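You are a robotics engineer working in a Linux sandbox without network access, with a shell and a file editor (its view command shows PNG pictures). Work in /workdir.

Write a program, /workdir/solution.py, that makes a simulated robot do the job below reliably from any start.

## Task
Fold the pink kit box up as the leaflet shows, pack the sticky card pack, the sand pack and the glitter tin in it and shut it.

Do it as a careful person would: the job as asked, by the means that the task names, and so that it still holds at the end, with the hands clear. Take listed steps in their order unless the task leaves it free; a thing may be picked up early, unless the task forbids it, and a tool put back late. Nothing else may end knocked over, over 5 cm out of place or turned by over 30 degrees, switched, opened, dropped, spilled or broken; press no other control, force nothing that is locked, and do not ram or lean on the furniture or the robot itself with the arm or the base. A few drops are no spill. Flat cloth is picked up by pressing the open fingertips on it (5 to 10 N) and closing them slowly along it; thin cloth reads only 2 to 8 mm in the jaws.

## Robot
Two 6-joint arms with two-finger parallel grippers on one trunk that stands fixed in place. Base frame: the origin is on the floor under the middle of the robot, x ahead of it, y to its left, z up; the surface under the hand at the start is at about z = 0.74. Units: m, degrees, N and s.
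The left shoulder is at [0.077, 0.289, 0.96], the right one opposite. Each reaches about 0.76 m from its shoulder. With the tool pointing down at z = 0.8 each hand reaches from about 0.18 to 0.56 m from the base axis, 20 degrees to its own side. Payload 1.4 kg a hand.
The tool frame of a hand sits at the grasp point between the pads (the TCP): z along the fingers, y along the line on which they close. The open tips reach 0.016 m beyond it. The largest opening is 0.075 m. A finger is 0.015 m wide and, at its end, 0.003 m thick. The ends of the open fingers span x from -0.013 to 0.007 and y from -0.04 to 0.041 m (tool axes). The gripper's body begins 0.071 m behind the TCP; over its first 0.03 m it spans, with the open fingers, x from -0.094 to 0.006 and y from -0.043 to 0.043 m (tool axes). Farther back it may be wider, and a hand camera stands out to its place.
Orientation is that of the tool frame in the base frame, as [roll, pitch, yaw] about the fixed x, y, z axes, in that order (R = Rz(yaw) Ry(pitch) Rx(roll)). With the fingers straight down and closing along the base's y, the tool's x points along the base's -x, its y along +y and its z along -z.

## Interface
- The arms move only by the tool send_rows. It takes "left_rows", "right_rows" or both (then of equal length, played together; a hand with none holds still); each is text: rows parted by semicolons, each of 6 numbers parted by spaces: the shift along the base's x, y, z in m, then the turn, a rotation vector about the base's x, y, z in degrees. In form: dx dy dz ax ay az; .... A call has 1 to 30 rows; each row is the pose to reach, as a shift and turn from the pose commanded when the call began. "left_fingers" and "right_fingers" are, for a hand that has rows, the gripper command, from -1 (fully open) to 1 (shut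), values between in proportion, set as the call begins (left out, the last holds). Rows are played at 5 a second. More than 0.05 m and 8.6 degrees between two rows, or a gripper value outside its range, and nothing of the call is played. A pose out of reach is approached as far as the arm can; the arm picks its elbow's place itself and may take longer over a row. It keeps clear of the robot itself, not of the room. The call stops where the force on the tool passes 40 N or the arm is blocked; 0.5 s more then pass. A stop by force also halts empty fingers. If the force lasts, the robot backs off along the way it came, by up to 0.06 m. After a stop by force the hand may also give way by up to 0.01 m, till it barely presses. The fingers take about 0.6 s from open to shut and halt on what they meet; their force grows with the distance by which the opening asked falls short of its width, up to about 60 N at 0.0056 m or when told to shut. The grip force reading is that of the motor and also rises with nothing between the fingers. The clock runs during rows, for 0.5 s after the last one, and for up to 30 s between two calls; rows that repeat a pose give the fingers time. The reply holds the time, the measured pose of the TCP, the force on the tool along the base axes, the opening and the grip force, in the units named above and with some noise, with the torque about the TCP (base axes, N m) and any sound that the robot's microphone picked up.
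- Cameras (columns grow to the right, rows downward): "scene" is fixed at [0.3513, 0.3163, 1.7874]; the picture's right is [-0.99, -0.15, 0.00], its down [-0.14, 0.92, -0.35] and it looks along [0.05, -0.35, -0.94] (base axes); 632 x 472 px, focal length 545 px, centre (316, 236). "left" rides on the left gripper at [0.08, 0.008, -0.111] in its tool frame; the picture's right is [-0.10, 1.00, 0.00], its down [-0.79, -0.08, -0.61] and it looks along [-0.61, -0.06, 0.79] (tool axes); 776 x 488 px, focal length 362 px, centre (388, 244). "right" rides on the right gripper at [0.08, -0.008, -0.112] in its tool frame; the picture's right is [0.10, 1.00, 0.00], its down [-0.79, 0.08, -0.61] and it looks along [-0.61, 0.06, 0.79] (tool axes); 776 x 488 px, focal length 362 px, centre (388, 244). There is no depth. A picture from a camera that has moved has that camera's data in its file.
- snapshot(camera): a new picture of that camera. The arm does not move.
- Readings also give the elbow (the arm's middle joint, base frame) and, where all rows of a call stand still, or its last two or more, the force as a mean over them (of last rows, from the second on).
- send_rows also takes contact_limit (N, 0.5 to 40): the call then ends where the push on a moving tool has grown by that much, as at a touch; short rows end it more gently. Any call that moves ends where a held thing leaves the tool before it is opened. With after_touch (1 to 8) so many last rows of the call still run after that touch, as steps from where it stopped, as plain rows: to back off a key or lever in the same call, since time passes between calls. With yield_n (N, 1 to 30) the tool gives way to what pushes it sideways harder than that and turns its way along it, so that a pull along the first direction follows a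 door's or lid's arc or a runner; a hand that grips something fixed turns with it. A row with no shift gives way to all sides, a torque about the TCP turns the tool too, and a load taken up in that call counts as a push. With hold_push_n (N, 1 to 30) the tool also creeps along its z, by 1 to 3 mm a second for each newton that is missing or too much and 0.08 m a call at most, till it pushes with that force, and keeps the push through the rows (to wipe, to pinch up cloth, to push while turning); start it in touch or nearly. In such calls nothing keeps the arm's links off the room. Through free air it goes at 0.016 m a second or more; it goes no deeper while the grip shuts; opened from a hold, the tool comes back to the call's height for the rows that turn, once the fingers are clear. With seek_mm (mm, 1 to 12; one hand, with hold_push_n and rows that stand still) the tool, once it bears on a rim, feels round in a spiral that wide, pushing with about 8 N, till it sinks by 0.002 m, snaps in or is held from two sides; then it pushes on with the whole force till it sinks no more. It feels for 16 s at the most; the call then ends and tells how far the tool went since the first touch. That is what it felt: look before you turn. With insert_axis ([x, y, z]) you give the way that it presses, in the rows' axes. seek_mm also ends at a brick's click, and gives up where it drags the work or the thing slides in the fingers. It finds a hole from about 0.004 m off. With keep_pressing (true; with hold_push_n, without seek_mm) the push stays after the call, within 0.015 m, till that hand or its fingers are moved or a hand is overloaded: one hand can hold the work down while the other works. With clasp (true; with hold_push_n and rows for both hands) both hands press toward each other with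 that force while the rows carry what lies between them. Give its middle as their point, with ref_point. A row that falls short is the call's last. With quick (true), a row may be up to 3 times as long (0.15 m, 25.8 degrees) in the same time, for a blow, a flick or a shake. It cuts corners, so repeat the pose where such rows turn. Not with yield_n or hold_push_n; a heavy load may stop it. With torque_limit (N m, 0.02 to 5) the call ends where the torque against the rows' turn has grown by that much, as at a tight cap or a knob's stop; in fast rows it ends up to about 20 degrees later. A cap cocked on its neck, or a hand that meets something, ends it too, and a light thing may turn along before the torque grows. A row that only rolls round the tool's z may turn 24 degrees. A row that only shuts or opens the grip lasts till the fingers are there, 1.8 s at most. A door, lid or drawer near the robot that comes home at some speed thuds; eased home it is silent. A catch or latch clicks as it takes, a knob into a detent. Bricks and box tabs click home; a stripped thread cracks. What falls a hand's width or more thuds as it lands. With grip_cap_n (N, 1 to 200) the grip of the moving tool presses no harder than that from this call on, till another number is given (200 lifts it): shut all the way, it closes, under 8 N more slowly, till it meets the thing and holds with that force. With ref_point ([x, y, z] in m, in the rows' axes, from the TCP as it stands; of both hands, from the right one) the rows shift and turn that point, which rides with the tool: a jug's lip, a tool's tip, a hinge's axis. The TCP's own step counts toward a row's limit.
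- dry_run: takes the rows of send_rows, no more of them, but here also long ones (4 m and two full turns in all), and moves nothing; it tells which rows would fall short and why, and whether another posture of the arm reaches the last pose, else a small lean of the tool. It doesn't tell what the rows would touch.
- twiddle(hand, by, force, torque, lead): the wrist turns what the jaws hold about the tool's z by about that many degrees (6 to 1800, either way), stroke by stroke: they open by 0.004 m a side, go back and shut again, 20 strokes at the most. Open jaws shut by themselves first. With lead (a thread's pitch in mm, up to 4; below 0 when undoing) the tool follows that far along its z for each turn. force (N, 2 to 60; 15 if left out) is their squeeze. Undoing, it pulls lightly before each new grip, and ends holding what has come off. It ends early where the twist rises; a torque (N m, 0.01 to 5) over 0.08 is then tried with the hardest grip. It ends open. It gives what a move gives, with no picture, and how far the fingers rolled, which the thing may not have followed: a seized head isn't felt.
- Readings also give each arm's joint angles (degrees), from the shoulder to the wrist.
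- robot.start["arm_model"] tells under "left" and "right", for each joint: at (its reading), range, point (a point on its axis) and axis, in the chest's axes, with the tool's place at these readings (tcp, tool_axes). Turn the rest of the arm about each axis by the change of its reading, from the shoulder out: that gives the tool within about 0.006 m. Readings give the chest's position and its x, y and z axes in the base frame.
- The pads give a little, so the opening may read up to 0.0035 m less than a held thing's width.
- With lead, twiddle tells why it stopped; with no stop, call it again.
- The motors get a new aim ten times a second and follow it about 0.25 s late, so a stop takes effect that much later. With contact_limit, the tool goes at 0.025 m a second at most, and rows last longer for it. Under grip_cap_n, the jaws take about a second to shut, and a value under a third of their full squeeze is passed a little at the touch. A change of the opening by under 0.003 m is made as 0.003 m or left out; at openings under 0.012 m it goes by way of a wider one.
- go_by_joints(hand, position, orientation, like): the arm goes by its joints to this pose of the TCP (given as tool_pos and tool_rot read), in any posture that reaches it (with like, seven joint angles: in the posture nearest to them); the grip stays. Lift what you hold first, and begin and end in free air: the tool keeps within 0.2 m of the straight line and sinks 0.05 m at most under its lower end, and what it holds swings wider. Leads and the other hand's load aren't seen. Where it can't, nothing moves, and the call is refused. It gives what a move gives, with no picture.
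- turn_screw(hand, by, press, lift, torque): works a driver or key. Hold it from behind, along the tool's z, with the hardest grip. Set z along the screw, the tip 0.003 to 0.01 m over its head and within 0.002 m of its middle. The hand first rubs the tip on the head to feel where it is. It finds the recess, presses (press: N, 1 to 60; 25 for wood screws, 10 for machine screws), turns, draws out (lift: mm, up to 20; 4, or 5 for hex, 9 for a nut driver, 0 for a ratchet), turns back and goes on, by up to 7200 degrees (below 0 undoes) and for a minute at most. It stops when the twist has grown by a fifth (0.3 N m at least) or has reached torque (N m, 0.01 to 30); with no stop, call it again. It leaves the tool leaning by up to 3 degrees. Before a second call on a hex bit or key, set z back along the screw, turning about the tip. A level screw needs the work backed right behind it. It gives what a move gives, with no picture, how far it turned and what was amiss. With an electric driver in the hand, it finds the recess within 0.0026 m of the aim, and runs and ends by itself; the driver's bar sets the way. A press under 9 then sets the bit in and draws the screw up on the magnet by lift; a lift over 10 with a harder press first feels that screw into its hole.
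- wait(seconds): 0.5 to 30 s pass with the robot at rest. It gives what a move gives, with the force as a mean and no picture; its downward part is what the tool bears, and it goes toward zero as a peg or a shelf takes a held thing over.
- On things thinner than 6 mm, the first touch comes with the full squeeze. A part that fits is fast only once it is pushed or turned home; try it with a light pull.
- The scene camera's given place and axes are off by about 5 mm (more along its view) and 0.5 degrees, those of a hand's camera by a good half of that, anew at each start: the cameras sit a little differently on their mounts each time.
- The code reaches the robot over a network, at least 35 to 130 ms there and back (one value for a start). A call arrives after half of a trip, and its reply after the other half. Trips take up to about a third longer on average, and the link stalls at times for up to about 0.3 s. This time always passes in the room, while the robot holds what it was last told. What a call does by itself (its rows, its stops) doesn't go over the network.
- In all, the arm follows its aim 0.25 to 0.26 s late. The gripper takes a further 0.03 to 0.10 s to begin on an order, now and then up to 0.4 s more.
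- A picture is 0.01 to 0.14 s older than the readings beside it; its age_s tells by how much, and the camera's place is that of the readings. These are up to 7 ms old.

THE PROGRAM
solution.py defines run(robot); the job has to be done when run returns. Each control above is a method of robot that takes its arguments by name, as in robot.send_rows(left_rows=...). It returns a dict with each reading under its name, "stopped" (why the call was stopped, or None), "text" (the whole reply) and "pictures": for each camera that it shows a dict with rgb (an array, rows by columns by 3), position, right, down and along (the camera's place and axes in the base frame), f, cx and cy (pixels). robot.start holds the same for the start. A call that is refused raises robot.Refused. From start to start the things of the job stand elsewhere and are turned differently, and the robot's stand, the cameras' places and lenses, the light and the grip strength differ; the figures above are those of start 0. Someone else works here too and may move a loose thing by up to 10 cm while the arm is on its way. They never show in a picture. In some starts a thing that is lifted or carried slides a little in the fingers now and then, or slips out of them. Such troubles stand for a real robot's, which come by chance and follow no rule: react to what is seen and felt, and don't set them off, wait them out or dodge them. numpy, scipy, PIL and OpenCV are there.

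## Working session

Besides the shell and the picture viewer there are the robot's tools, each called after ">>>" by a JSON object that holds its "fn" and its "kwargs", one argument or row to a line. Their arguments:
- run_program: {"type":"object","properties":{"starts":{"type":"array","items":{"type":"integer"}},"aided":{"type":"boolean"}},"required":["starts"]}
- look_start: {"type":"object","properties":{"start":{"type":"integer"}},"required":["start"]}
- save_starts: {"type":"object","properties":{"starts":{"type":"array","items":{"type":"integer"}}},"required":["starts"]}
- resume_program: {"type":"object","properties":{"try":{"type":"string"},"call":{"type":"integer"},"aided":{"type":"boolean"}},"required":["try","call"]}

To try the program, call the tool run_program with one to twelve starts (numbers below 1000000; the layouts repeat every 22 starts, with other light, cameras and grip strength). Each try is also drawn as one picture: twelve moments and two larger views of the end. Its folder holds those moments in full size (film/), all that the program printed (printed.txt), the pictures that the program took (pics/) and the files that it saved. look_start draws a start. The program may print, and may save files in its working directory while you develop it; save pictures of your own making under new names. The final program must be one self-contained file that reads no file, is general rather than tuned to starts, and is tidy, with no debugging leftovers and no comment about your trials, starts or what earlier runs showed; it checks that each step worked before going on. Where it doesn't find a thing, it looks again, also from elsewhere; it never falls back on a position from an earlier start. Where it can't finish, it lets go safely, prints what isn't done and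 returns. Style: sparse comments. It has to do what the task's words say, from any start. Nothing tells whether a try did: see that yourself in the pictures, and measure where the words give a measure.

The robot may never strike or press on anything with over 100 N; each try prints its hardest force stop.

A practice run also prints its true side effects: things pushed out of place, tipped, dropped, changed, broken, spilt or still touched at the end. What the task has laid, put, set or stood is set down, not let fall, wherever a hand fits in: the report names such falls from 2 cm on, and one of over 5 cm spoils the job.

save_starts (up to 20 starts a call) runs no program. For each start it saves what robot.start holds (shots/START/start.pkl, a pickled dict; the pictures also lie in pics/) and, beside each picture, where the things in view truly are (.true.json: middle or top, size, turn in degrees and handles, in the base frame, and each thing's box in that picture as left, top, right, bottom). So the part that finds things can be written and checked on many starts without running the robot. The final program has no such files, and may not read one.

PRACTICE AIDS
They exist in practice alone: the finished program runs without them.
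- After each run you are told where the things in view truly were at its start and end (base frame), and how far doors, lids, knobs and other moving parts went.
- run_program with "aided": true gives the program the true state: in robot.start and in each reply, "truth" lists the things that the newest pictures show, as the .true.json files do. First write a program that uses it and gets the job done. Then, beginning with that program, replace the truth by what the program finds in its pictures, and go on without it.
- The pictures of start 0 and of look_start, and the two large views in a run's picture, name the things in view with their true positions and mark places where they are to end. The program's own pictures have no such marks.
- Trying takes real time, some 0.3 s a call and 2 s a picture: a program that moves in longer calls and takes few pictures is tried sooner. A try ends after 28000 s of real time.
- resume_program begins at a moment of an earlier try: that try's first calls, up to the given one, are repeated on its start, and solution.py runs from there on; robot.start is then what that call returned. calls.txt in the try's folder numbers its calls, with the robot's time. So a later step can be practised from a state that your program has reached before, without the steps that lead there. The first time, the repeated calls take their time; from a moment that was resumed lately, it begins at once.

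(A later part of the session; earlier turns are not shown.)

```bash
cd /workdir && ls && wc -l src/*.py && cat r.sh x.sh build.py && cat tmp/xa.py tmp/xb.py
```

```text
__pycache__
blank.py
build.py
core.py
dev.py
dev_old.py
dev_v2.py
feas.py
film.py
kin.py
kit.py
mock.py
model.py
o.sh
old
pics
poses.py
r.sh
runs
shots
sm.py
solution.py
src
start0
steps.py
tmp
tools_m.py
vis.py
x.sh
   476 src/a_arm.py
   146 src/b_box.py
   267 src/c_eye.py
   163 src/d_poses.py
   161 src/e_sight.py
   208 src/f_bench.py
   541 src/g_fold.py
   270 src/h_pack.py
  2232 total
#!/bin/bash
# r.sh run call [stop] [verbose] : write the dev stub
cd /workdir; python3 build.py
if [ "$1" = "-" ]; then R=None; else R="('$1',$2)"; fi
cat > solution.py <<X
import sys
sys.path.insert(0,'/workdir')
import dev
dev.S.verbose=${4:-False}
def run(robot): dev.main(robot,resume=$R,stop='${3:-none}')
X
#!/bin/bash
# x.sh module run call [verbose]: stub that runs an experiment
cd /workdir; python3 build.py
cat > solution.py <<Y
import sys
sys.path.insert(0,'/workdir');sys.path.insert(0,'/workdir/tmp')
import dev,$1
dev.S.verbose=${4:-False}
def run(robot): dev.main(robot,resume=('$2',$3),then=$1.then)
Y
import glob,sys
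def text(): return ''.join(open(f).read() for f in sorted(glob.glob('/workdir/src/[a-z]_*.py')))
if __name__=='__main__':
    open('/workdir/kit.py','w').write(text())
    if 'final' in sys.argv: open('/workdir/solution.py','w').write(text())
import kit,dev
from kit import *
def then(self):
    real=kit.tucking;n=[0]
    def tucking(*a,**k):
        n[0]+=1
        if n[0]==2: raise Failed('sabotage')
        return real(*a,**k)
    kit.tucking=tucking
    return self.work()
import kit,dev
from kit import *
def then(self):
    real=kit.tucking
    def tucking(box,wall,angle,beyond,off=0,push=0):
        if dev.S.tries.count('shut')==1 and push: return real(box,wall,angle,beyond+14,off,0)
        return real(box,wall,angle,beyond,off,push)
    kit.tucking=tucking
    return self.work()
```

```bash
cd /workdir && cat src/g_fold.py
```

```text
# How the front wall may stand after a try: locked, sprung back from that, or only raised.
FRONT_WALLS = [dict(zip(('front wall', 'wall top', 'inner wall'), angles))
               for angles in ((89, 80, 99), (52, 52, 60), (52, 50, 44), (52, 40, 10), (58, 4, 4))]
LOCKED = {**FRONT_WALLS[0], **{name + panel: 89 for name in NAME.values() for panel in ('side', 'front ear')}}
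SPINS = (0, -25, 25, -45, 45, -65, 65)
LEANS = [(0, 0), *product((18, 36), (0, -45, 45, -90, 90))]


def best(options):
    return max(options, key=lambda option: option[0], default=(-np.inf, None))


def ranked(options):
    return sorted(options, key=lambda option: -option[0])


def offset(place, goal):
    """How far a place is from another; up to 1 it is there."""
    return max(np.hypot(place[0] - goal[0], place[1] - goal[1]) / .018, abs(wrap(place[2] - goal[2])) / 5)


@cache
def strain(grip, place, act, angle=84):
    """What an act of a grip costs with the box at a place; more the nearer the arm is to its limits."""
    box = Box.lying(*place, {name + 'side': angle if angle > 30 else 45 for name in NAME.values()})
    poses = {'take': lambda: grip.approach(box) + [grip.pose(box)] + grip.scoop(box) * (angle <= 30),
             'carry': lambda: [grip.pose(box).lifted(10)],
             'release': lambda: [grip.pose(box).back(55)],
             'fold': lambda: [grip.pose(box, 153), grip.pose(box, 120)]}[act]()
    ease = grip.arm.ease(poses, 30 if act in ('take', 'release') else 5, least=0) - (2 if act == 'fold' else 0)
    return np.inf if ease <= 0 else max(0, 10 - ease) ** 2 / 10 + 3 * max(0, 4 - ease) ** 2


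class Carrier(Bench):
    """Takes the box by a wall and turns it to where the hands can work on it."""

    def angle(self, crease):
        return self.box.angles[crease]

    def corners(self):
        return self.box.local(np.vstack(self.box.outlines())) / 1000

    def open_sides(self):
        return tuple(s for s in NAME if self.angle(NAME[s] + 'side') < 68)

    def grips(self):
        if self.angle('inner wall') > 60:
            return [Grip(arm, 0, camera, lean) for arm, camera, lean in product(self.arms, (1, -1), (8, 24))]
        return [Grip(arm, s, camera, lean) for arm, s, camera, lean in product(self.arms, NAME, (1, -1), (0, 10, 27, 39))
                if lean < 30 or s not in self.open_sides()]

    @staticmethod
    def dragging(arm, points, rolls=(0,)):
        """The easiest axes for a fingertip that goes along these points, and their ease."""
        path = [points[0] + UP * .06, *points, points[-1] + UP * .06]
        leans = [(tilt + abs(roll) / 9, leaning(arm.hand, points[len(points) // 2], tilt, azimuth, roll))
                 for (tilt, azimuth), roll in product([*LEANS, (50, 0), (18, 180), (36, 180)], rolls)]
        return best((min(arm.ease([Aim(at, axes) for at in path], 0, least=0), 12) - tilt / 12, axes) for tilt, axes in leans)

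    def drag_plan(self, gain, spins):
        """The way that the box slides, and the fingertips that press on it: each with its arm, its spot and its axes."""
        middle, yaw, found = self.box.at(BLANK_MIDDLE), self.box.yaw(), (-np.inf, None)
        spots = sorted([(0, -90 if self.angle('front wall') < 10 else -30, 1.2), (0, 210, 1.2)],
                       key=lambda spot: -self.box.at(spot)[1])
        for spin, x, y in product(spins, (.4, .43, .46), (-.08, -.02, .03)):
            shift = np.array([x, y, middle[2]]) - middle
            boxes = [Box(middle + shift * t - rot_z(yaw + spin * t) @ BLANK_MIDDLE / 1000, rot_z(yaw + spin * t), self.box.angles)
                     for t in np.linspace(0, 1, 11)]
            cost, worth = abs(spin) / 30 + 10 * norm(shift), cache(lambda: gain(boxes[7]))
            for team in [list(zip(self.arms, spots))] if spin else [[(arm, (0, 0, 1.2))] for arm in self.arms] * bool(norm(shift) > .04):
                eases, leans = zip(*[self.dragging(arm, [box.at(spot) for box in boxes[::2]]) for arm, spot in team])
                ease, fingers = min(eases), [(*member, axes) for member, axes in zip(team, leans)]
                if ease > 0 and spin:
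                    ease = min(ease, *(500 * between(*[arm.shapes(Aim(box.at(spot), axes), 0) for arm, spot, axes in fingers]) - 12
                                       for box in boxes[::2]))
                if ease > max(0, found[0] + cost):
                    found = best([found, (min(ease, worth()) - cost, (boxes, fingers))])
        if found[1] is None:
            raise Failed('the hands can\'t slide the box')
        return found[1]

    def drag(self, gain, spins):
        """Slides the box under one fingertip, or turns it under two, to where the gain is greatest."""
        boxes, fingers = self.drag_plan(gain, spins)
        paths = {}
        for arm, spot, axes in fingers:
            self.reach(arm, lambda: Aim(self.box.at(spot), axes).lifted(60), 0)
            start = self.land(arm, Aim(self.box.at(spot), axes))
            arm.move(start.pressing(9))
            shifts = np.array([box.at(spot) - boxes[0].at(spot) for box in boxes])
            pulls = 5.4 * unit(np.gradient(shifts, axis=0)) - 9 * UP
            paths[arm] = [start.moved(shift, pull) for shift, pull in zip(shifts, pulls)] + [start.moved(shifts[-1])]
        self.link.together(paths, zip(*paths.values()), .012)
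        self.box = boxes[7]
        self.link.together(paths, [[arm.aim.lifted(60) for arm in paths]])

    def neighbours(self, goal):
        """Places for the box, each with those that it can go on to; from outside the zone it first goes straight in."""
        corners, start = self.corners(), self.box.lie()
        grid = product(np.arange(.34, .54, .03), np.arange(-.13, .13, .04), range(-180, 180, 15))
        places = {tuple(np.round(zoned(Box.lying(*place), corners).lie(), 2)) for place in grid}
        way = np.array(zoned(self.box, corners).lie()) - start
        entry = [tuple(start + way * t) for t in np.linspace(0, 1, int(norm(way[:2]) / .04 + 1.8))]
        places = np.array([*places, goal, entry[-1]])
        steps = np.hypot(cdist(places[:, :2], places[:, :2]) / .04, wrap(places[:, None, 2] - places[:, 2]) / 15)
        near = {tuple(place): [(tuple(places[k]), row[k]) for k in np.nonzero(row < 1.5)[0]] for place, row in zip(places, steps)}
        return {**near, **{place: [(then, 1)] for place, then in zip(entry, entry[1:])}}

    def taking(self, grip, place, flat):
        misses = sum(each == grip and offset(at, place) < 2 for each, at in self.missed)
        return 25 * misses + strain(grip, place, 'take', int(np.ceil(self.angle(NAME[grip.s] + 'side'))) if grip.s in flat else 84)

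    def strokes(self, goal, held, last):
        """The states by which the box gets to the goal with its sides folded: place, grip and open sides."""
        near, grips, order = self.neighbours(goal), self.grips() + [last] * bool(last), count()
        queue, seen = [(0, 0, 0, [(self.box.lie(), held, self.open_sides())])], set()
        while queue:
            _, _, cost, path = heappop(queue)
            place, grip, flat = state = path[-1]
            if state in seen:
                continue
            seen.add(state)
            if not flat and grip == last and (place == goal or len(path) < 3 and offset(place, goal) < .4):
                return path
            if grip is None:
                moves = [((place, each, flat), 30 + self.taking(each, place, flat)) for each in grips]
            else:
                moves = [((other, grip, flat), step * (1 + strain(grip, other, 'carry') / 3)) for other, step in near[place] if step]
                moves.append(((place, None, flat), strain(grip, place, 'release')))
                if grip.s in flat:
                    moves.append(((place, grip, tuple(s for s in flat if s != grip.s)), strain(grip, place, 'fold')))
            for state, step in moves:
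                if step < np.inf and state not in seen:
                    ahead = abs(wrap(state[0][2] - goal[2])) / 15 + 30 * sum(s != (state[1] or [0, 0])[1] for s in state[2])
                    heappush(queue, (cost + step + ahead, next(order), cost + step, path + [state]))
        return None

    def carry(self, grip, places):
        arm, route = grip.arm, [Box.lying(*place, self.box.angles) for place in places]
        if len(route) > 1:
            lift = 6 if self.angle('back wall') > 20 else 14
            self.box = route[len(route) // 2]
            arm.move(arm.aim.lifted(lift), *[grip.pose(box).lifted(lift) for box in route], step=.025, holding=True)
            self.box = route[-1]
            arm.settle()
            arm.move(grip.pose(self.box))

    def scoop(self, grip):
        """Bends up a side that lies too low for a deep grip."""
        arm = grip.arm
        self.reach(arm, lambda: grip.scoop(self.box)[0], 26)
        _, before, under = grip.scoop(self.box)
        arm.move(before)
        arm.settle()
        arm.move(under, step=.015)
        arm.move(grip.pose(self.box, 36), grip=0, step=.005)
        self.pinch(arm)
        self.expect({NAME[grip.s] + 'side': 46})
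        arm.move(*[grip.pose(self.box, angle).lifted(9) for angle in (50, 75, 100, 75)], grip.pose(self.box, 48).lifted(3), step=.01)
        self.release(arm, 30, 40)

    def take(self, grip, press=0):
        arm = grip.arm
        if grip.s and self.angle(NAME[grip.s] + 'side') <= 30:
            self.scoop(grip)
        self.reach(arm, lambda: grip.approach(self.box)[0], 30)
        _, before, around = grip.approach(self.box)
        arm.move(before)
        arm.move(around, step=.015)
        arm.settle()
        self.pinch(arm, *((1, 5) if grip.s else (5, 12)))
        arm.move(grip.pose(self.box).pressing(press), step=.01)

    def overfold(self, grip):
        grip.arm.move(*[grip.pose(self.box, angle).pressing(3) for angle in np.linspace(88, 151, 8)])
        self.link.wait(3)
        grip.arm.move(*[grip.pose(self.box, angle) for angle in np.linspace(151, 88, 5)])
        self.expect({NAME[grip.s] + 'side': 84, **{NAME[grip.s] + end + 'ear': -9 for end in END.values()}})

    def stroke(self, goal, last=None):
        """Does what one grip can do towards the goal; tells whether it still holds the box, as the last grip does."""
        path = self.strokes(goal, None, last)
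        if path is None:
            return self.drag(lambda box: -min(50, *(self.taking(grip, box.lie(), self.open_sides()) for grip in self.grips())),
                             SPINS if self.angle('back wall') < 16 else (0,))
        grip = path[1][1]
        self.missed.append((grip, self.box.lie()))
        self.take(grip)
        self.missed.pop()
        path = self.strokes(goal, grip, last) or path[1:]
        held = list(takewhile(lambda state: state[1], path))
        for k, (_, states) in enumerate(groupby(held, lambda state: state[2])):
            if k:
                self.overfold(grip)
            self.carry(grip, [state[0] for state in states])
        if len(held) < len(path):
            self.release(grip.arm)
        return len(held) == len(path)

    def bring(self, goal, last=None, slack=1):
        for _ in range(6):
            if not last and offset(self.box.lie(), goal) <= slack or self.stroke(goal, last):
                return
            self.inspect()
        raise Failed('the box doesn\'t get to its place')

    def hold_at(self, goal, lean, along=0):
        """The left hand takes the front wall and holds the box down at this place."""
        self.bring(goal, Grip(self.left, 0, 1, lean, along))
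        self.left.move(self.left.aim.pressing(6))


class Folder(Carrier):
    """The folds, in the leaflet's order. Card springs back, so each is bent well past its angle."""

    def lever_plan(self, box):
        """The easiest way for one hand to lift a side's edge while the other holds the opposite side down."""
        options, found = [], (0, None)
        for s in NAME:
            x, _, z = np.vstack(levered(box, s, 36).outlines()).T
            if np.any((x < STAND + .005) & (z > TABLE + .025)):
                continue
            for arm, camera, lean in product(self.arms, (1, -1), (0, 12, -12, 25)):
                poses = lever_poses(box, s, camera, lean)
                cost = abs(lean) / 6 + 100 * max(0, .3 - poses[0].p[0]) + self.random.uniform(0, .5)
                options.append((min(arm.ease(poses, 75, least=0), 14) - cost, Grip(arm, s, camera, lean), poses))
        for ease, grip, poses in ranked(options)[:5]:
            if ease <= found[0]:
                break
            holder, shapes = self.other(grip.arm), [grip.arm.shapes(pose, 75) for pose in poses[:4]]
            for y, (tilt, azimuth), roll in product((0, -30, 30), LEANS, (0, -60, 60)):
                at = box.at((-93 * grip.s, y, 1.2))
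                aim = Aim(at, leaning(holder.hand, at, tilt, azimuth, roll), -18 * UP)
                value = min(holder.ease([aim, aim.lifted(50)], 0, least=0), ease) - abs(y) / 10
                if value > found[0]:
                    holding = holder.shapes(aim, 0)
                    above = holding[0][:, 2] > TABLE + .03
                    value = min(value, *(500 * between(holding, each) - 8 for each in shapes), *(
                        800 * np.min((levered(box, grip.s, angle).distance(holding[0]) - RADII)[above]) - 2 for angle in (24, 36)))
                    found = best([found, (value, (grip, box.local(at), box.R.T @ aim.R))])
        return found

    def lever(self, grip, hold_at, hold_axes):
        """Lifts a side's edge with a fingertip, bends the opposite crease by it, and grips the raised side."""
        arm, holder, s = grip.arm, self.other(grip.arm), grip.s

        def edge(point, tilt=8, force=ZERO):
            return on_edge(self.box, s, grip.camera, grip.lean, point, tilt, force)
        self.reach(holder, lambda: self.box.aim(hold_at, hold_axes).lifted(50), 0)
        held = self.land(holder, self.box.aim(hold_at, hold_axes)).pressing(18)
        holder.move(held)
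        self.reach(arm, lambda: edge((131 * s, 0, 60)), 75)
        landed = low = self.land(arm, edge((131 * s, 0, -1.2)))
        inwards = -s * self.box.R[:, 0]
        # As the joints turn back, their friction may lift the tip off the table.
        for way in (.002, .004):
            arm.move(low.moved(inwards * way, -3 * UP))
            low = low.lifted(min(0, landed.p[2] - arm.where()[2]) * 1000)
        arm.move(*[low.moved(inwards * .01, inwards * push - 3 * UP) for push in (2, 4, 6, 8, 8)], step=.003)
        touch = np.array([self.box.local(arm.where())[0], 0, self.box.local(landed.p)[2]])
        arm.take_aim(edge(touch, force=-8 * s * X - 2.5 * UP))

        def lifting(angle, push=8):
            along, across = np.array([s * cos(angle), 0, sin(angle)]), np.array([-s * sin(angle), 0, cos(angle)])
            aim = edge(touch + (along - s * X) * 197.5, np.interp(angle, [12, 26], [8, 4]), across * min(1, angle / 20) - along * push)
            return aim, held.moved(force=held.force - .4 * aim.force * [1, 1, 0])
        self.link.together((arm, holder), [lifting(0)])
        self.link.together((arm, holder), map(lifting, np.r_[.6, 1.2, 2, 3.2, 4.6, np.linspace(7, 26, 9)]))
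        self.link.wait(2)
        slid = norm(arm.where() - arm.aim.p) > .01
        self.link.together((arm, holder), [lifting(12), lifting(10, 0), (edge(touch + (20 * s, 0, 35)), held)], step=.015)
        if slid:
            raise Failed('the fingertip slid off the blank\'s edge')
        under = [edge(swung(s, angle, radius), 40, UP * angle / 8)
                 for angle, radius in ((8, 222), (1.3, 213), (1.5, 190), (10, 178), (20, 178), (31, 178))]
        arm.move(*under[:2], step=.02)
        arm.settle()
        arm.move(*under[2:], step=.015)
        flat, opposite = self.box, NAME[-s] + 'side'
        arm.move(grip.pose(flat.tipped(opposite, 34), 12).pressing(-4), step=.012, grip=0)
        self.link.wait(1.5)
        self.pinch(arm)
        self.box = flat.tipped(opposite, 34)
        holder.move(held.moved(), held.back(60))
        self.rest(holder)
        self.box = flat
        self.expect({opposite: 15, NAME[s] + 'side': 38})
        arm.move(*[grip.pose(flat.tipped(opposite, 34 * (1 - t)), 12 + 76 * t).lifted(4) for t in np.linspace(.2, 1, 5)],
                 grip.pose(flat, 48).lifted(4), step=.02)
        self.release(arm, 30, 40)

    def fold_sides(self):
        lower, higher = sorted(self.angle(name + 'side') for name in NAME.values())
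        if lower > 6 or higher > 30:
            return self.stroke(MIDDLE)
        ease, plan = self.lever_plan(self.box)
        if ease < 2:
            return self.drag(lambda box: self.lever_plan(box)[0] - 8 * abs(cos(box.yaw())), SPINS)
        self.lever(*plan)

    def open_ears(self):
        return [(s, end) for end, s in product((1, -1), NAME) if self.angle(NAME[s] + END[end] + 'ear') < 72]

    def fold_ears(self):
        self.fold_ear(*self.open_ears()[0])

    def fold_ear(self, s, end):
        arm = self.right if end > 0 else self.left
        self.bring(MIDDLE)
        self.take(Grip(self.other(arm), s, -end, 35, -44 if end > 0 else 36), 8)

        def pushing(angle, off=5):
            return on_ear(self.box.bent({NAME[s] + 'side': 88}), s, end, angle, off)
        self.reach(arm, lambda: pushing(-11, 14).lifted(45), 0)
        arm.move(pushing(-11, 14), *map(pushing, np.linspace(-11, 159 + 2 * end, 18)))
        self.expect({NAME[s] + END[end] + 'ear': 90})
        self.link.wait(2.5)
        arm.move(*map(pushing, (135, 115, 95, 75)), pushing(75).lifted(50))
        self.release(self.other(arm))

    def front_locked(self):
        return self.angle('front wall') > 80 and self.angle('wall top') + self.angle('inner wall') > 150

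    def lift_under(self, holder, arm, axes, outside, inside, lift):
        """The holder lifts the box, the other hand's shut fingers go under its end, and the box is set down on them."""
        held = holder.aim
        self.reach(arm, lambda: self.box.aim((0, outside, 70), axes), 0)
        holder.move(held.lifted(lift), step=.02, holding=True)
        arm.move(self.box.aim((0, outside, 8), axes))
        arm.settle()
        arm.move(self.box.aim((0, inside, 8), axes))
        holder.move(held.moved(), held, step=.01)

    def raise_front(self):
        """Stands the front wall up, with the left hand behind it; gives how far the inner wall is rolled over."""
        arm, holder = self.left, self.right
        raised, rolled = self.angle('front wall'), self.angle('wall top') + self.angle('inner wall')
        if raised > 25 and rolled > 35:
            self.reach(arm, lambda: backing_front(self.box, 35).back(45), 62)
            arm.move(backing_front(self.box, 35), backing_front(self.box, 0).moved(force=self.box.R[:, 1] * 5), step=.012)
            self.expect({'front wall': 86})
            return 105 if rolled > 85 else 75
        if raised < 25:
            self.lift_under(holder, arm, from_front(57), -195, -150, 40)
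        else:
            self.reach(arm, lambda: behind_front(self.box, raised - 15).back(40), 0)
        arm.move(*[behind_front(self.box, angle) for angle in range(15, 91, 15) if angle > raised - 25], step=.02)
        self.expect({'front wall': 86, 'wall top': 6, 'inner wall': 6})
        self.look(arm, holder, moved=3)
        if self.angle('front wall') < 55:
            self.blocking = list(NAME) if self.angle('front wall') < 25 else []
            raise Failed('the front wall doesn\'t rise')
        return 0

    def fold_front(self):
        if self.blocking:
            return self.fold_ear(self.blocking.pop(), -1)
        self.bring(MIDDLE)
        self.take(Grip(self.right, 1, 1, 30, 30), 8)
        self.roll_in(self.raise_front())

    def roll_in(self, start):
        arm = self.left
        self.expect(*FRONT_WALLS)
        for angle in range(start, 166, 15):
            aim, gap = rolling(self.box, angle)
            arm.move(aim, grip=gap, step=.006)
        for _ in range(3):
            self.squeeze()
            if self.seat_tabs():
                break
        self.release(arm, 30, 50)
        self.release(self.right)
        self.note_lock()

    def squeeze(self):
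        """Shuts the double wall; a pull helps its tabs over the base."""
        arm, closed = self.left, rolling(self.box, 180)[0]
        closed = closed.lifted(min(0, arm.where()[2] - closed.p[2]) * 1000)
        for pull, cap in ((4, 30), (10, 50), (16, 50)):
            with suppress(Failed):
                arm.move(closed.pressing(-pull), grip=0, grip_cap_n=cap)
                arm.grip(0)
            if arm.gap() < 10:
                break

    def seat_tabs(self):
        """Presses on the pinched wall while the grip eases, which drags the tabs into their slots; tells if they caught."""
        arm, pinched = self.left, self.left.aim

        def here():
            return pinched.lifted((arm.where()[2] - pinched.p[2]) * 1000)
        for cap in (30, 24, 20, 17, 14, 12):
            if not self.tabs_home():
                with suppress(Failed):
                    arm.move(here().pressing(23), grip=0, grip_cap_n=cap)
                    arm.grip(0)
        arm.move(here(), grip=0, grip_cap_n=4)
        arm.grip(0)
        return arm.gap() < 11

    def note_lock(self):
        if self.tabs_home():
            self.fast = set(LOCKED)
            self.box = self.box.bent(LOCKED)
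            self.otherwise.clear()

    def press_tabs(self):
        """Presses on the wall's top; failing that, pinches the wall, which brings the tabs over their slots again."""
        if not self.front_locked():
            return self.fold_front()
        arm = self.left
        self.expect(*FRONT_WALLS)

        def on_top():
            return self.box.aim((0, -65.5, 47), frame(-UP, X))
        self.bring(MIDDLE, slack=3)
        self.reach(arm, lambda: on_top().lifted(35), 0)
        landed = self.land(arm, on_top())
        for push in (12, 19, 25, 30):
            if not self.tabs_home():
                arm.move(*[landed.pressing(push)] * 3)
        arm.move(landed, landed.lifted(40))
        if not self.tabs_home():
            self.hold_at(MIDDLE, 8)
            self.seat_tabs()
            self.release(arm, 30, 50)
        self.note_lock()

    def tabs_home(self):
        return self.link.sounds.count('click') >= 2

    def raise_back(self):
        arm = self.right
        self.hold_at(MIDDLE, 8)
        self.lift_under(self.left, arm, from_behind(55, 25), 300, 255, 35)
        arm.move(*[behind_lid(self.box, *angles, 143, 1.6) for angles in (
            (12, 8), (30, 13), (45, 14), (60, 15), (75, 16), (90, 18), (70, 10))],
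                 behind_lid(self.box, 45, 2, 143, 0), behind_lid(self.box, 28, 0, 143, 0), step=.025)
        self.expect({'back wall': 36, 'lid': 2})
        arm.move(arm.aim.back(50))
        self.release(self.left, 30, 50)

    def bend(self, pose, start, peak, rest):
        """The right hand takes a panel of the lid, bends it over and lets it come back."""
        arm = self.right
        self.reach(arm, lambda: pose(start).back(50), 32 if start < 45 else 18)
        arm.move(pose(start).back(35))
        arm.move(pose(start), step=.02)
        arm.settle()
        self.pinch(arm)
        arm.move(*map(pose, np.linspace(start, peak, 12)[1:]))
        self.link.wait(2.5)
        arm.move(*map(pose, np.linspace(peak, rest, 5)))
        self.release(arm, 24, 45)

    def open_wings(self):
        return [s for s in NAME if self.angle(NAME[s] + 'lid wing') < 73]

    def fold_wings(self):
        if self.angle('back wall') < 16:
            return self.raise_back()
        s = self.open_wings()[0]
        wing = NAME[s] + 'lid wing'
        self.hold_at(WING_PLACE[s], 16)
        self.bend(lambda angle: on_wing(self.box, s, angle), max(20, self.angle(wing)), 156, 88)
        self.expect({wing: 87})
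        self.release(self.left, 30, 50)

    def fold_flap(self):
        if self.angle('back wall') < 16:
            return self.raise_back()
        self.hold_at(MIDDLE, 8, -25)
        self.bend(lambda angle: on_flap(self.box, np.interp(angle, [0, 90], [self.angle('back wall'), 20]), angle),
                  self.angle('lid flap'), 122, 70)
        self.expect({'lid flap': 69, 'back wall': 28})
        self.release(self.left, 30, 50)

    def shut(self):
        if self.angle('back wall') < 13:
            return self.raise_back()
        arm, backer = self.left, self.right
        self.bring(MIDDLE)
        self.reach(arm, lambda: on_rim(self.box, 40), 10)
        arm.move(self.land(arm, on_rim(self.box)).moved(force=self.box.R @ [0, 5, -20]))
        held = arm.aim

        def under_lid():
            return behind_lid(self.box, max(self.angle('back wall') - 14, 8), 0, 112, 0)
        self.reach(backer, lambda: under_lid().back(50), 0)
        box = self.box
        backer.move(under_lid(), *[behind_lid(box, *angles, 112) for angles in ((35, 6), (50, 10), (62, 12))], step=.025)
        backer.move(*[spanning(box, *angles, 4) for angles in ((60, 8), (75, 12), (90, 16), (90, 32), (90, 45))], step=.012, grip=66)
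        backer.move(backing(box, force=[0, -2, -4]), step=.008)
        self.expect({'back wall': 90, 'lid': 45})
        arm.move(held.moved(), on_rim(box, 10), on_rim(box, 14, -105), step=.015)
        above = tucking(box, 90, 135, 22, -9)
        arm.move(above.moved(box.R @ [0, -.07, .02]), grip=42)
        self.look(arm, moved=5)
        box, backed = self.box, backer.aim
        above = tucking(box, 90, 135, 22, -9)
        arm.move(above.lifted(20))
        arm.move(above, tucking(box, 89, 157, 20), step=.01)
        arm.settle()
        for angle, beyond, push in ((157, 8, 2), (157, 2, 4), (157, -4, 5), (162, -5, 5), (167, -5, 5), (168, 14, 0)):
            aim = tucking(box, 88, angle, beyond, push=push)
            self.link.together((arm, backer), [(aim if push else aim.pressing(3), backed.moved(force=box.R[:, 1] * -max(push, 1)))], .006)
        self.box = Box(box.at((0, -7, 0)), box.R, box.angles)
        self.expect({'back wall': 89, 'lid': 90, 'lid flap': 91, 'wall top': 89, 'inner wall': 90})
        arm.move(on_lid(self.box, 14, 22).pressing(3), step=.005)
        self.press_home(22)
        backer.move(backing(box, 84), backing(box, 84).back(50))
        arm.move(on_lid(self.box, 50, 22), step=.015)

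    def press_home(self, finger):
        """The left hand presses the lid till it lies level with the walls."""
        arm, level = self.left, on_lid(self.box, 0, finger)
        for push in range(4, 32, 3):
            arm.move(*[level.pressing(push)] * 2, step=.005)
            if arm.where()[2] < level.p[2] - .001:
                break
        self.link.wait(2)

    def press_lid(self):
        """Presses twice, as the back wall may settle after the first time and lift the lid."""
        self.reach(self.left, lambda: on_lid(self.box, 55), 0)
        self.left.move(on_lid(self.box, 20))
        for up in (20, 50):
            self.press_home(0)
            self.left.move(on_lid(self.box, up), step=.015)
        self.expect({'back wall': 89, 'lid': 91})
        self.pressed = True

    def lid_gap(self):
        """By how many degrees the lid stands open."""
        return 180 - self.angle('back wall') - self.angle('lid')

    def tucked(self):
        return self.angle('back wall') > 80 and self.lid_gap() < 11
```

```bash
cd /workdir && cat src/h_pack.py src/e_sight.py
```

```text
# Where the items wait, well clear of the table's edges, and their places in the box: x and y in mm, and their turn.
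WAITING = list(product((.375, .43, .485, .54, .595), (.385, -.455)))
SLOTS = {CARDS: (-28, -16, 0), SAND: (41, 6, 90), TIN: (-26, 38, 0)}


def holding(place, spin, lean, tilt=0):
    """The fingers round an item that lies at x, y, its yaw and its floor."""
    x, y, yaw, floor = place
    return Aim([x, y, floor + .0045 + .003 * abs(sin(lean)) + .028 * abs(sin(tilt))],
               rot_z(yaw + spin) @ rot_x(tilt) @ rot_y(lean) @ frame(-UP, X))


def item_balls(name, place):
    """Balls of the item's height that fill it."""
    length, width, height = ITEMS[name][0]
    reach = np.subtract([length, width], height) / (2.8 if name == TIN else 2)
    points = np.array(list(product(np.linspace(-1, 1, 6) * reach[0], np.linspace(-1, 1, 4) * reach[1], [height / 2])))
    return points @ rot_z(place[2]).T / 1000 + [*place[:2], place[3]]


class Job(Folder):
    """Moves the items, and takes the steps in their order."""

    def spot(self, name, view, centre, reach):
        """Notes an item's place if the view shows it plainly."""
        found = search_item(view, name, centre, reach)
        if found:
            inside = np.all(abs(self.box.local(np.r_[found[:2], TABLE])[:2]) < (76, 69))
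            self.items[name] = (*found, TABLE + inside * CARD / 1000)
            self.link.far = max(FAR, *[place[0] + .06 for place in self.items.values()])
        return bool(found)

    def peer(self, at):
        """A hand's picture of a place on the table."""
        arm, target, options = self.nearest(at), np.r_[at[:2], TABLE], []
        self.rest(self.other(arm))
        for distance, tilt, azimuth, roll in product((.24, .3), (0, 15, 30), (0, -60, 60, 180), (0, -50, 50, -100, 100)):
            aim = watching(arm.hand, target, distance, leaning(arm.hand, target, tilt, azimuth, roll))
            ease = arm.ease([aim], 75, self.other(arm).body(), 0)
            if ease > 0:
                room_left = np.min(self.box.distance(arm.posed(aim, 75)[1]) - RADII)
                options.append((min(ease, 12, 400 * room_left) - tilt / 8 - 30 * distance - abs(roll) / 40, aim))
        if not options:
            raise Failed('no hand can look there')
        self.go(arm, best(options)[1], 75)
        arm.settle()
        return self.sight.view(arm)

    def nearest(self, at):
        return self.left if at[1] > -.05 else self.right

    def guesses(self, name):
        """Where to look for an item: at its last place, where the scene camera glimpses it, and all over the table."""
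        last = self.items.pop(name, None)
        if last:
            yield last
        for pose in (self.resting, self.aside):
            for arm in self.arms:
                self.go(arm, pose(arm))
            if at := search_item(self.sight.view(), name, (.44, 0), (.26, .56), hidden=.7):
                yield at
        yield from sorted(product((.3, .43, .56), np.arange(-.5, .45, .15)),
                          key=lambda at: norm(np.subtract(at, (last or (.4, .2))[:2])))

    def locate(self, name):
        """Finds an item, and ends with a close look straight at it."""
        for at in self.guesses(name):
            with suppress(Failed):
                for _ in range(3):
                    view, aimed = self.peer(at), np.array(at[:2])
                    at = search_item(view, name, aimed, .16, hidden=.7)
                    if at is None:
                        break
                    if norm(at[:2] - aimed) < .06 and self.spot(name, view, at, .02):
                        return
        raise Failed('the %s isn\'t seen' % name)

    def clearance(self, name, points, radii):
        """How far these balls keep from the box and the other items."""
        gaps = [np.min(cdist(points, item_balls(other, place)) - radii[:, None]) - .009
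                for other, place in self.items.items() if other != name]
        return min(gaps + [np.min(self.box.distance(points) - radii) if self.angle('left side') > 30 else 1])

    def item_route(self, name, arm, grasp, goal):
        """Places that carry the item to its goal as low as it can go, with their merit."""
        start, found = np.array(self.items[name]), (-np.inf, None)
        vias = [(start + goal)[:2] / 2] + [self.box.at((x, y, 0))[:2] for x, y in product((145, -145), (30, 120))]
        for via, pace in product(vias, (1, .4, 2.5)):
            legs = np.cumsum([0, norm(via - start[:2]), norm(goal[:2] - via)])
            merit, route = -15 * legs[2], []
            for t in np.linspace(0, 1, int(legs[2] / .025 + abs(goal[2] - start[2]) / 20) + 3):
                place = np.array([*(np.interp(t * legs[2], legs, each) for each in zip(start, via, goal)),
                                  start[2] + (goal[2] - start[2]) * t ** pace, TABLE])
                for lift in (.03, .062, .1, .14, .18, None):
                    if lift is None or merit - 100 * lift < found[0]:
                        break
                    aim = holding(place + [0, 0, 0, lift], *grasp)
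                    if arm.ease([aim], ITEMS[name][0][1], least=0) > 0 and self.clearance(
                            name, np.vstack([arm.posed(aim, ITEMS[name][0][1])[1], item_balls(name, place + [0, 0, 0, lift])]),
                            np.r_[RADII, [.009] * 24]) > .009:
                        route.append(place + [0, 0, 0, lift])
                        break
                if not route or norm(route[-1][:3] - place[:3]) > 0:
                    break
            else:
                route = np.array(route)
                route[:, 3] = np.max([np.r_[route[1:, 3], 0], route[:, 3], np.r_[0, route[:-1, 3]]], 0)
                found = best([found, (merit - 100 * (route[:, 3].max() - TABLE), route)])
        return found

    def transfer_plan(self, name, goals):
        """The best hand, grasp and route that take the item to one of the goals."""
        place, width = self.items[name], ITEMS[name][0][1]
        options = []
        for arm, spin, lean, tilt in product(
                self.arms, range(0, 360, 30 if name == TIN else 180), (0, 12, 24, 36, 48, -12), (0, 10, -10)):
            pick = holding(place, spin, lean, tilt)
            ease = min(arm.ease([pick, pick.lifted(35)], width + 18, least=0), 12)
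            if ease <= 0:
                continue
            ease = min(ease, 8 + 1000 * self.clearance(name, arm.posed(pick, width + 14)[1], RADII))
            for merit, (x, y, yaw, floor) in goals:
                for change in np.arange(-270, 271, 30) if yaw is None else (yaw - place[2]) % 180 + np.array([-360, -180, 0, 180]):
                    goal = np.array([x, y, place[2] + change, floor])
                    put = holding(goal, spin, lean)
                    value = merit - abs(lean) / 8 - abs(tilt) / 2 - abs(change) / 50
                    if abs(change) <= 270 and (end := arm.ease([put, put.lifted(60)], width, least=0)) > 0:
                        end = min(end, 8 + 1000 * self.clearance(name, arm.posed(put, width + 7)[1], RADII))
                        options.append((value + min(ease, end), arm, (spin, lean), tilt, goal))
        for _, arm, grasp, tilt, goal in ranked(options)[:12]:
            route = self.item_route(name, arm, grasp, goal)[1]
            if route is not None:
                return arm, grasp, tilt, goal, route
        return None

    def transfer(self, name, arm, grasp, tilt, goal, route):
        width, place = ITEMS[name][0][1], self.items[name]
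        self.rest(self.other(arm))
        self.go(arm, holding(route[0], *grasp, tilt).lifted(15), min(75, width + 24))
        arm.settle()
        if self.spot(name, self.sight.view(arm), place[:2], .12):
            seen = np.array(self.items[name])
            seen[2] = place[2] + (name != TIN) * wrap(2 * (seen[2] - place[2])) / 2
            if norm((seen - place)[:2]) > .02 or abs(seen[2] - place[2]) > 12:
                raise Failed('the %s has been moved' % name)
            place = seen
        elif place[3] == TABLE:
            raise Failed('the %s has gone from its place' % name)
        pick = holding(place, *grasp, tilt)
        arm.move(pick.lifted(26), grip=min(75, width + 18))
        arm.settle()
        arm.move(pick, step=.012)
        arm.grip(0, grip_cap_n=14)
        self.pinch(arm, width - 6, width + 5)
        try:
            arm.move(pick.lifted(15), *[holding(each, *grasp) for each in route], step=.03, holding=True)
        finally:
            self.items[name] = (*arm.where()[:2], goal[2], goal[3])
        put = holding(goal, *grasp)
        arm.settle()
        arm.move(put.lifted(8), step=.015, holding=True)
        arm.settle()
        arm.move(put.lifted(-1), step=.004)
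        arm.grip(width + 7, grip_cap_n=200)
        arm.move(put.lifted(60))
        self.items[name] = tuple(goal)

    def in_the_way(self):
        return [name for name in ITEMS if name not in self.items
                or ZONE[0, 1] - .06 < self.items[name][1] < ZONE[1, 1] + .06]

    def park(self, name):
        here, others = self.items[name][:2], [place[:2] for other, place in self.items.items() if other != name]
        plan = self.transfer_plan(name, [
            (-10 * norm(np.subtract(at, here)) - 25 * at[0], (*at, None, TABLE)) for at in WAITING
            if at[1] * here[1] > -.02 and all(norm(np.subtract(at, each)) > .1 for each in others)])
        if plan is None:
            return self.draw(name)
        self.transfer(name, *plan)

    def draw(self, name):
        """Slides an item that no hand can grip towards the middle of a hand's reach, under a fingertip."""
        x, y, yaw, floor = self.items[name]
        arm, top = self.nearest((x, y)), np.array([x, y, floor + ITEMS[name][0][2] / 1000])
        way = unit([.42 - x, .36 * SIDE[arm.hand] - y, 0])
        ease, axes = self.dragging(arm, [top, top + way * .09], (0, -50, 50, -100, 100))
        if ease < -4 or floor > TABLE:
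            raise Failed('no hand can take the %s' % name)
        self.go(arm, Aim(top, axes).lifted(50), 0)
        start = self.land(arm, Aim(top, axes))
        arm.move(start.pressing(6), start.moved(way * .09, 3 * way - 6 * UP), start.moved(way * .09), step=.012)
        arm.move(arm.aim.lifted(50))
        self.items[name] = (*(top + way * .07)[:2], yaw, floor)

    def clear_table(self):
        name = self.in_the_way()[0]
        self.locate(name)
        if name in self.in_the_way():
            self.park(name)

    def unpacked(self):
        def packed(name):
            corners = self.box.local(footprint(name, *self.items[name][:3]))[:, :2]
            return np.all(corners > (-71, -52)) and np.all(corners < (71, 66))
        return [name for name in SLOTS if name not in self.items or not packed(name)]

    def pack(self):
        name = self.unpacked()[0]
        self.bring(MIDDLE)
        self.locate(name)
        if name not in self.unpacked():
            return
        x, y, yaw = SLOTS[name]
        plan = self.transfer_plan(name, [(0, (*self.box.at((x, y, 0))[:2], None if name == TIN else self.box.yaw() + yaw,
                                              TABLE + CARD / 1000))])
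        if plan is None:
            return self.park(name)
        self.transfer(name, *plan)
        self.inspect()
        self.locate(name)

    def steps(self):
        """Each step: what it does, what is left of it, and how many tries it has."""
        return [
            ('put the items out of the way', self.clear_table, self.in_the_way, 9),
            ('fold the sides', self.fold_sides, self.open_sides, 9),
            ('fold the ears', self.fold_ears, self.open_ears, 9),
            ('roll the front wall in', self.fold_front, lambda: not self.front_locked(), 9),
            ('press its tabs home', self.press_tabs, lambda: not self.tabs_home(), 4),
            ('raise the back wall', self.raise_back, lambda: self.angle('back wall') < 20, 3),
            ('fold the wings', self.fold_wings, self.open_wings, 6),
            ('fold the flap', self.fold_flap, lambda: self.angle('lid flap') < 55, 3),
            ('pack the items', self.pack, self.unpacked, 9),
            ('shut the lid', self.shut, lambda: not self.tucked(), 4),
            ('press the lid home', self.press_lid, lambda: not self.pressed or self.lid_gap() > 6, 3)]

    def attempt(self, step):
        try:
            step()
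        except Exception as trouble:
            print('Trouble:', trouble)
            self.let_go()
        with suppress(Failed):
            self.inspect()

    def work(self):
        """Gives the steps that aren't done."""
        steps = self.steps()
        for k, (_, step, left, tries) in enumerate(steps):
            for _ in range(tries):
                if left():
                    self.attempt(step)
            if left():
                return [name for name, *_ in steps[k:]]
        return []


def run(robot):
    job = Job(robot)
    left = [name for name, *_ in job.steps()]
    try:
        job.survey()
        left = job.work()
    except Exception as trouble:
        print('Stopped:', trouble)
        with suppress(robot.Refused):
            job.let_go()
    print('Not done: ' + ', '.join(left) if left else 'The box is folded, packed and shut.')


FIXED = np.full(6 + len(CREASES), .001)


def share(box, views):
    shown, matched = agreement(box, views)
    return matched.sum() / max(shown.sum(), 25)


def misfit(box, view):
    """How many spots of a view are pink beside the box, or aren't on it."""
    rows, columns = np.mgrid[3:view.pink.shape[0]:7, 3:view.pink.shape[1]:7].reshape(2, -1)
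    covered = np.isfinite(box.hit(view.position, view.rays(np.c_[columns, rows]))).any(0)
    return view.free[rows, columns] @ np.where(covered, view.pink[rows, columns] < .25, view.pink[rows, columns] > .75)


def merit(box, views):
    shown, matched = agreement(box, views)
    return np.sum(matched - .6 * shown) - .4 * sum(misfit(box, view) for view in views)


def search_lid(box, views):
    """The back wall and the lid as they best explain where the views are pink."""
    options = [box.bent({'back wall': wall, 'lid': lid}) for wall, lid in product(range(2, 91, 11), repeat=2)]
    return min(options, key=lambda option: sum(misfit(option, view) for view in views))


def doubtful(box, views, creases, least):
    """Whether the views bear out less than this part of what hangs on the creases."""
    panels = MOVES[:, [CREASES.index(crease) for crease in creases]].any(1)
    shown, matched = [each[panels].sum() for each in agreement(box, views)]
    return shown >= 8 and matched < least * shown


class Sight:
    """Takes the pictures, and learns from views of the flat blank how the arms and the cameras truly stand."""

    def __init__(self, link, arms):
        self.link, self.arms, self.balance, self.evidence = link, arms, {}, Counter()
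        scene = link.robot.start['pictures']['scene']
        self.scene = np.array(scene['position']), np.transpose([scene[axis] for axis in ('right', 'down', 'along')])
        # Both arms' errors, the scene camera's shift and turn, and the blank's pose.
        self.state = np.r_[ERROR_MEAN, ERROR_MEAN, np.zeros(9)]
        self.spread = np.diag(np.r_[ERROR_SD, ERROR_SD, 4, 4, 7, .4, .4, .4, 1, 1, 1] ** 2)

    def error(self, arm, state):
        return state[26 * self.arms.index(arm):][:26]

    def camera(self, arm, q, state):
        if arm is None:
            return self.scene[0] + state[52:55] / 1000, turn(state[55:58]) @ self.scene[1]
        return camera_pose(arm.hand, q, self.error(arm, state))

    def blank(self, state):
        return Box.lying(*state[58:60] / 1000, state[60])

    def view(self, arm=None):
        name, q = (arm.hand, arm.flexed()) if arm else ('scene', None)
        view = View(self.link.robot.snapshot(camera=name)['pictures'][name], *self.camera(arm, q, self.state),
                    np.vstack([each.body() for each in self.arms]), self.balance.get(name))
        self.balance[name], view.arm, view.q = view.balance, arm, q
        view.shake = (2, .4) if arm else (1.5, .06) if self.knows_scene() else (8, .5)
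        return view

    def knows_scene(self):
        return self.evidence[None] > 100

    def slopes(self, residual, state):
        miss = residual(state)
        return miss, np.transpose([(miss - residual(state + step)) * 100 for step in np.eye(len(state)) / 100])

    def update(self, residual, noise):
        state = self.state
        for _ in range(3):
            miss, J = self.slopes(residual, state)
            miss = miss + J @ (state - self.state)
            weight = np.linalg.inv(J @ self.spread @ J.T + noise)
            gain = self.spread @ J.T @ weight
            state = self.state + gain @ miss
        if miss @ weight @ miss > 60:
            return False
        self.state, self.spread = state, self.spread - gain @ J @ self.spread
        for arm in self.arms:
            arm.error = self.error(arm, state)
            arm.aim = Aim(*true_pose(arm.hand, arm.wanted, arm.error), point=ZERO)
        return True

    def place_blank(self, box):
        self.state[58:] = *box.centre[:2] * 1000, box.yaw()
        self.spread[58:], self.spread[:, 58:] = 0, 0
        self.spread[58:, 58:] = np.diag([900, 900, 50])

    def learn(self, view):
        """Learns from where a view shows the blank; tells whether it did show it about there."""
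        blank = self.blank(self.state)

        def residual(state):
            now, (position, axes) = self.blank(state), self.camera(view.arm, view.q, state)
            return np.r_[(now.at(blank.local(view.position)) - position) * 1000,
                         turn_of(now.R @ blank.R.T @ view.axes @ axes.T)]
        view.position, view.axes = view.given = self.camera(view.arm, view.q, self.state)
        J = self.slopes(residual, self.state)[1]
        sd = np.sqrt(np.diag(J @ self.spread @ J.T)).clip(max=[12] * 3 + [3] * 3) + np.repeat([4, .8], 3)
        if view.arm and sd[3:].max() > 2.2:
            seen = search_box(view, blank, .06, blank.yaw() + np.arange(-12, 13, 3))
            view.given = blank.at(seen.local(view.position)), blank.R @ seen.R.T @ view.axes
        information = fit_box(blank, [view], FIXED, [sd], 10)[2][-6:, -6:]
        noise = np.linalg.inv(information + np.diag((3 * sd) ** -2)) + np.diag(np.repeat([.4, .1], 3) ** 2)
        if share(blank, [view]) < .6 or not self.update(residual, noise):
            return False
        self.evidence[view.arm] += agreement(blank, [view])[1].sum()
        return True

    def learn_mount(self, arm, views):
        """Learns from the open fingers' tips how the camera sits on the hand."""
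        def tips(state):
            at, axes = camera_mount(arm.hand, self.error(arm, state))
            points = (np.array([[.0048, -.0399, .0149], [.0048, .0399, .0149]]) - at) @ axes
            return points[:, :2] / points[:, 2:] * views[0].f + views[0].middle
        seen = finger_tips(views, tips(self.state))
        self.update(lambda state: (seen - tips(state)).ravel(), np.eye(4) * .7)

    @staticmethod
    def find(guess, views, otherwise, fast, moved):
        """The box as the views show it, or None. Creases that aren't fast may stand in one of the other ways."""
        def fit(box, changed, moved):
            sd = [.01 if crease in fast else 10 if crease in changed else
                  4 if crease == 'back wall' and box.angles[crease] > 10 else 1.5 for crease in CREASES]
            shakes = [np.array([.7, .7, 2, .3, .3, .12]) if view.arm and view is views[0] else np.repeat(view.shake, 3)
                      for view in views]
            return fit_box(box, views, np.r_[moved, moved, .3, .4, .4, moved / 2, sd], shakes)[0]

        def better(*boxes):
            return max(boxes, key=lambda each: merit(each, views))
        changed = set().union(*otherwise)
        box = fit(guess, changed, moved)
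        if share(box, views) < .6 and not all(view.arm for view in views):
            for view in views:
                view.position, view.axes = view.given
            found = [fit(search_box(view, guess, .16, guess.yaw() + np.arange(-60, 61, 5)), changed, 6) for view in views]
            box = fit(better(box, *found), changed, 2)
        if 'lid' in changed and not all(view.arm for view in views):
            box = better(box, fit(search_lid(box, views), changed, 2))
        for crease in CREASES:
            if crease in changed - fast and doubtful(box, views, [crease], .85):
                box = better(box, fit(search_crease(box, views, crease, guess.angles[crease] + np.arange(-21, 13, 3)), (), 2))
        for angles in otherwise:
            if doubtful(box, views, angles, .8 if len(angles) > 1 else .65):
                box = better(box, fit(box.bent(angles), angles, 2))
        for crease in CREASES:
            least = .65 if crease in changed else .45 if box.angles[crease] < 60 else .3
            if crease not in fast and doubtful(box, views, [crease], least):
                angles = np.arange(-15, 131, 3)
                if all(view.arm for view in views):
                    likely = [guess.angles[crease], *(each[crease] for each in otherwise if crease in each)]
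                    angles = np.arange(min(likely) - 21, max(likely) + 22, 3)
                other = fit(search_crease(box, views, crease, angles), (), 2)
                if merit(other, views) > merit(box, views) + 3 and not doubtful(other, views, [crease], .65):
                    box = other
        return box.level() if share(box, views) > .55 else None
```

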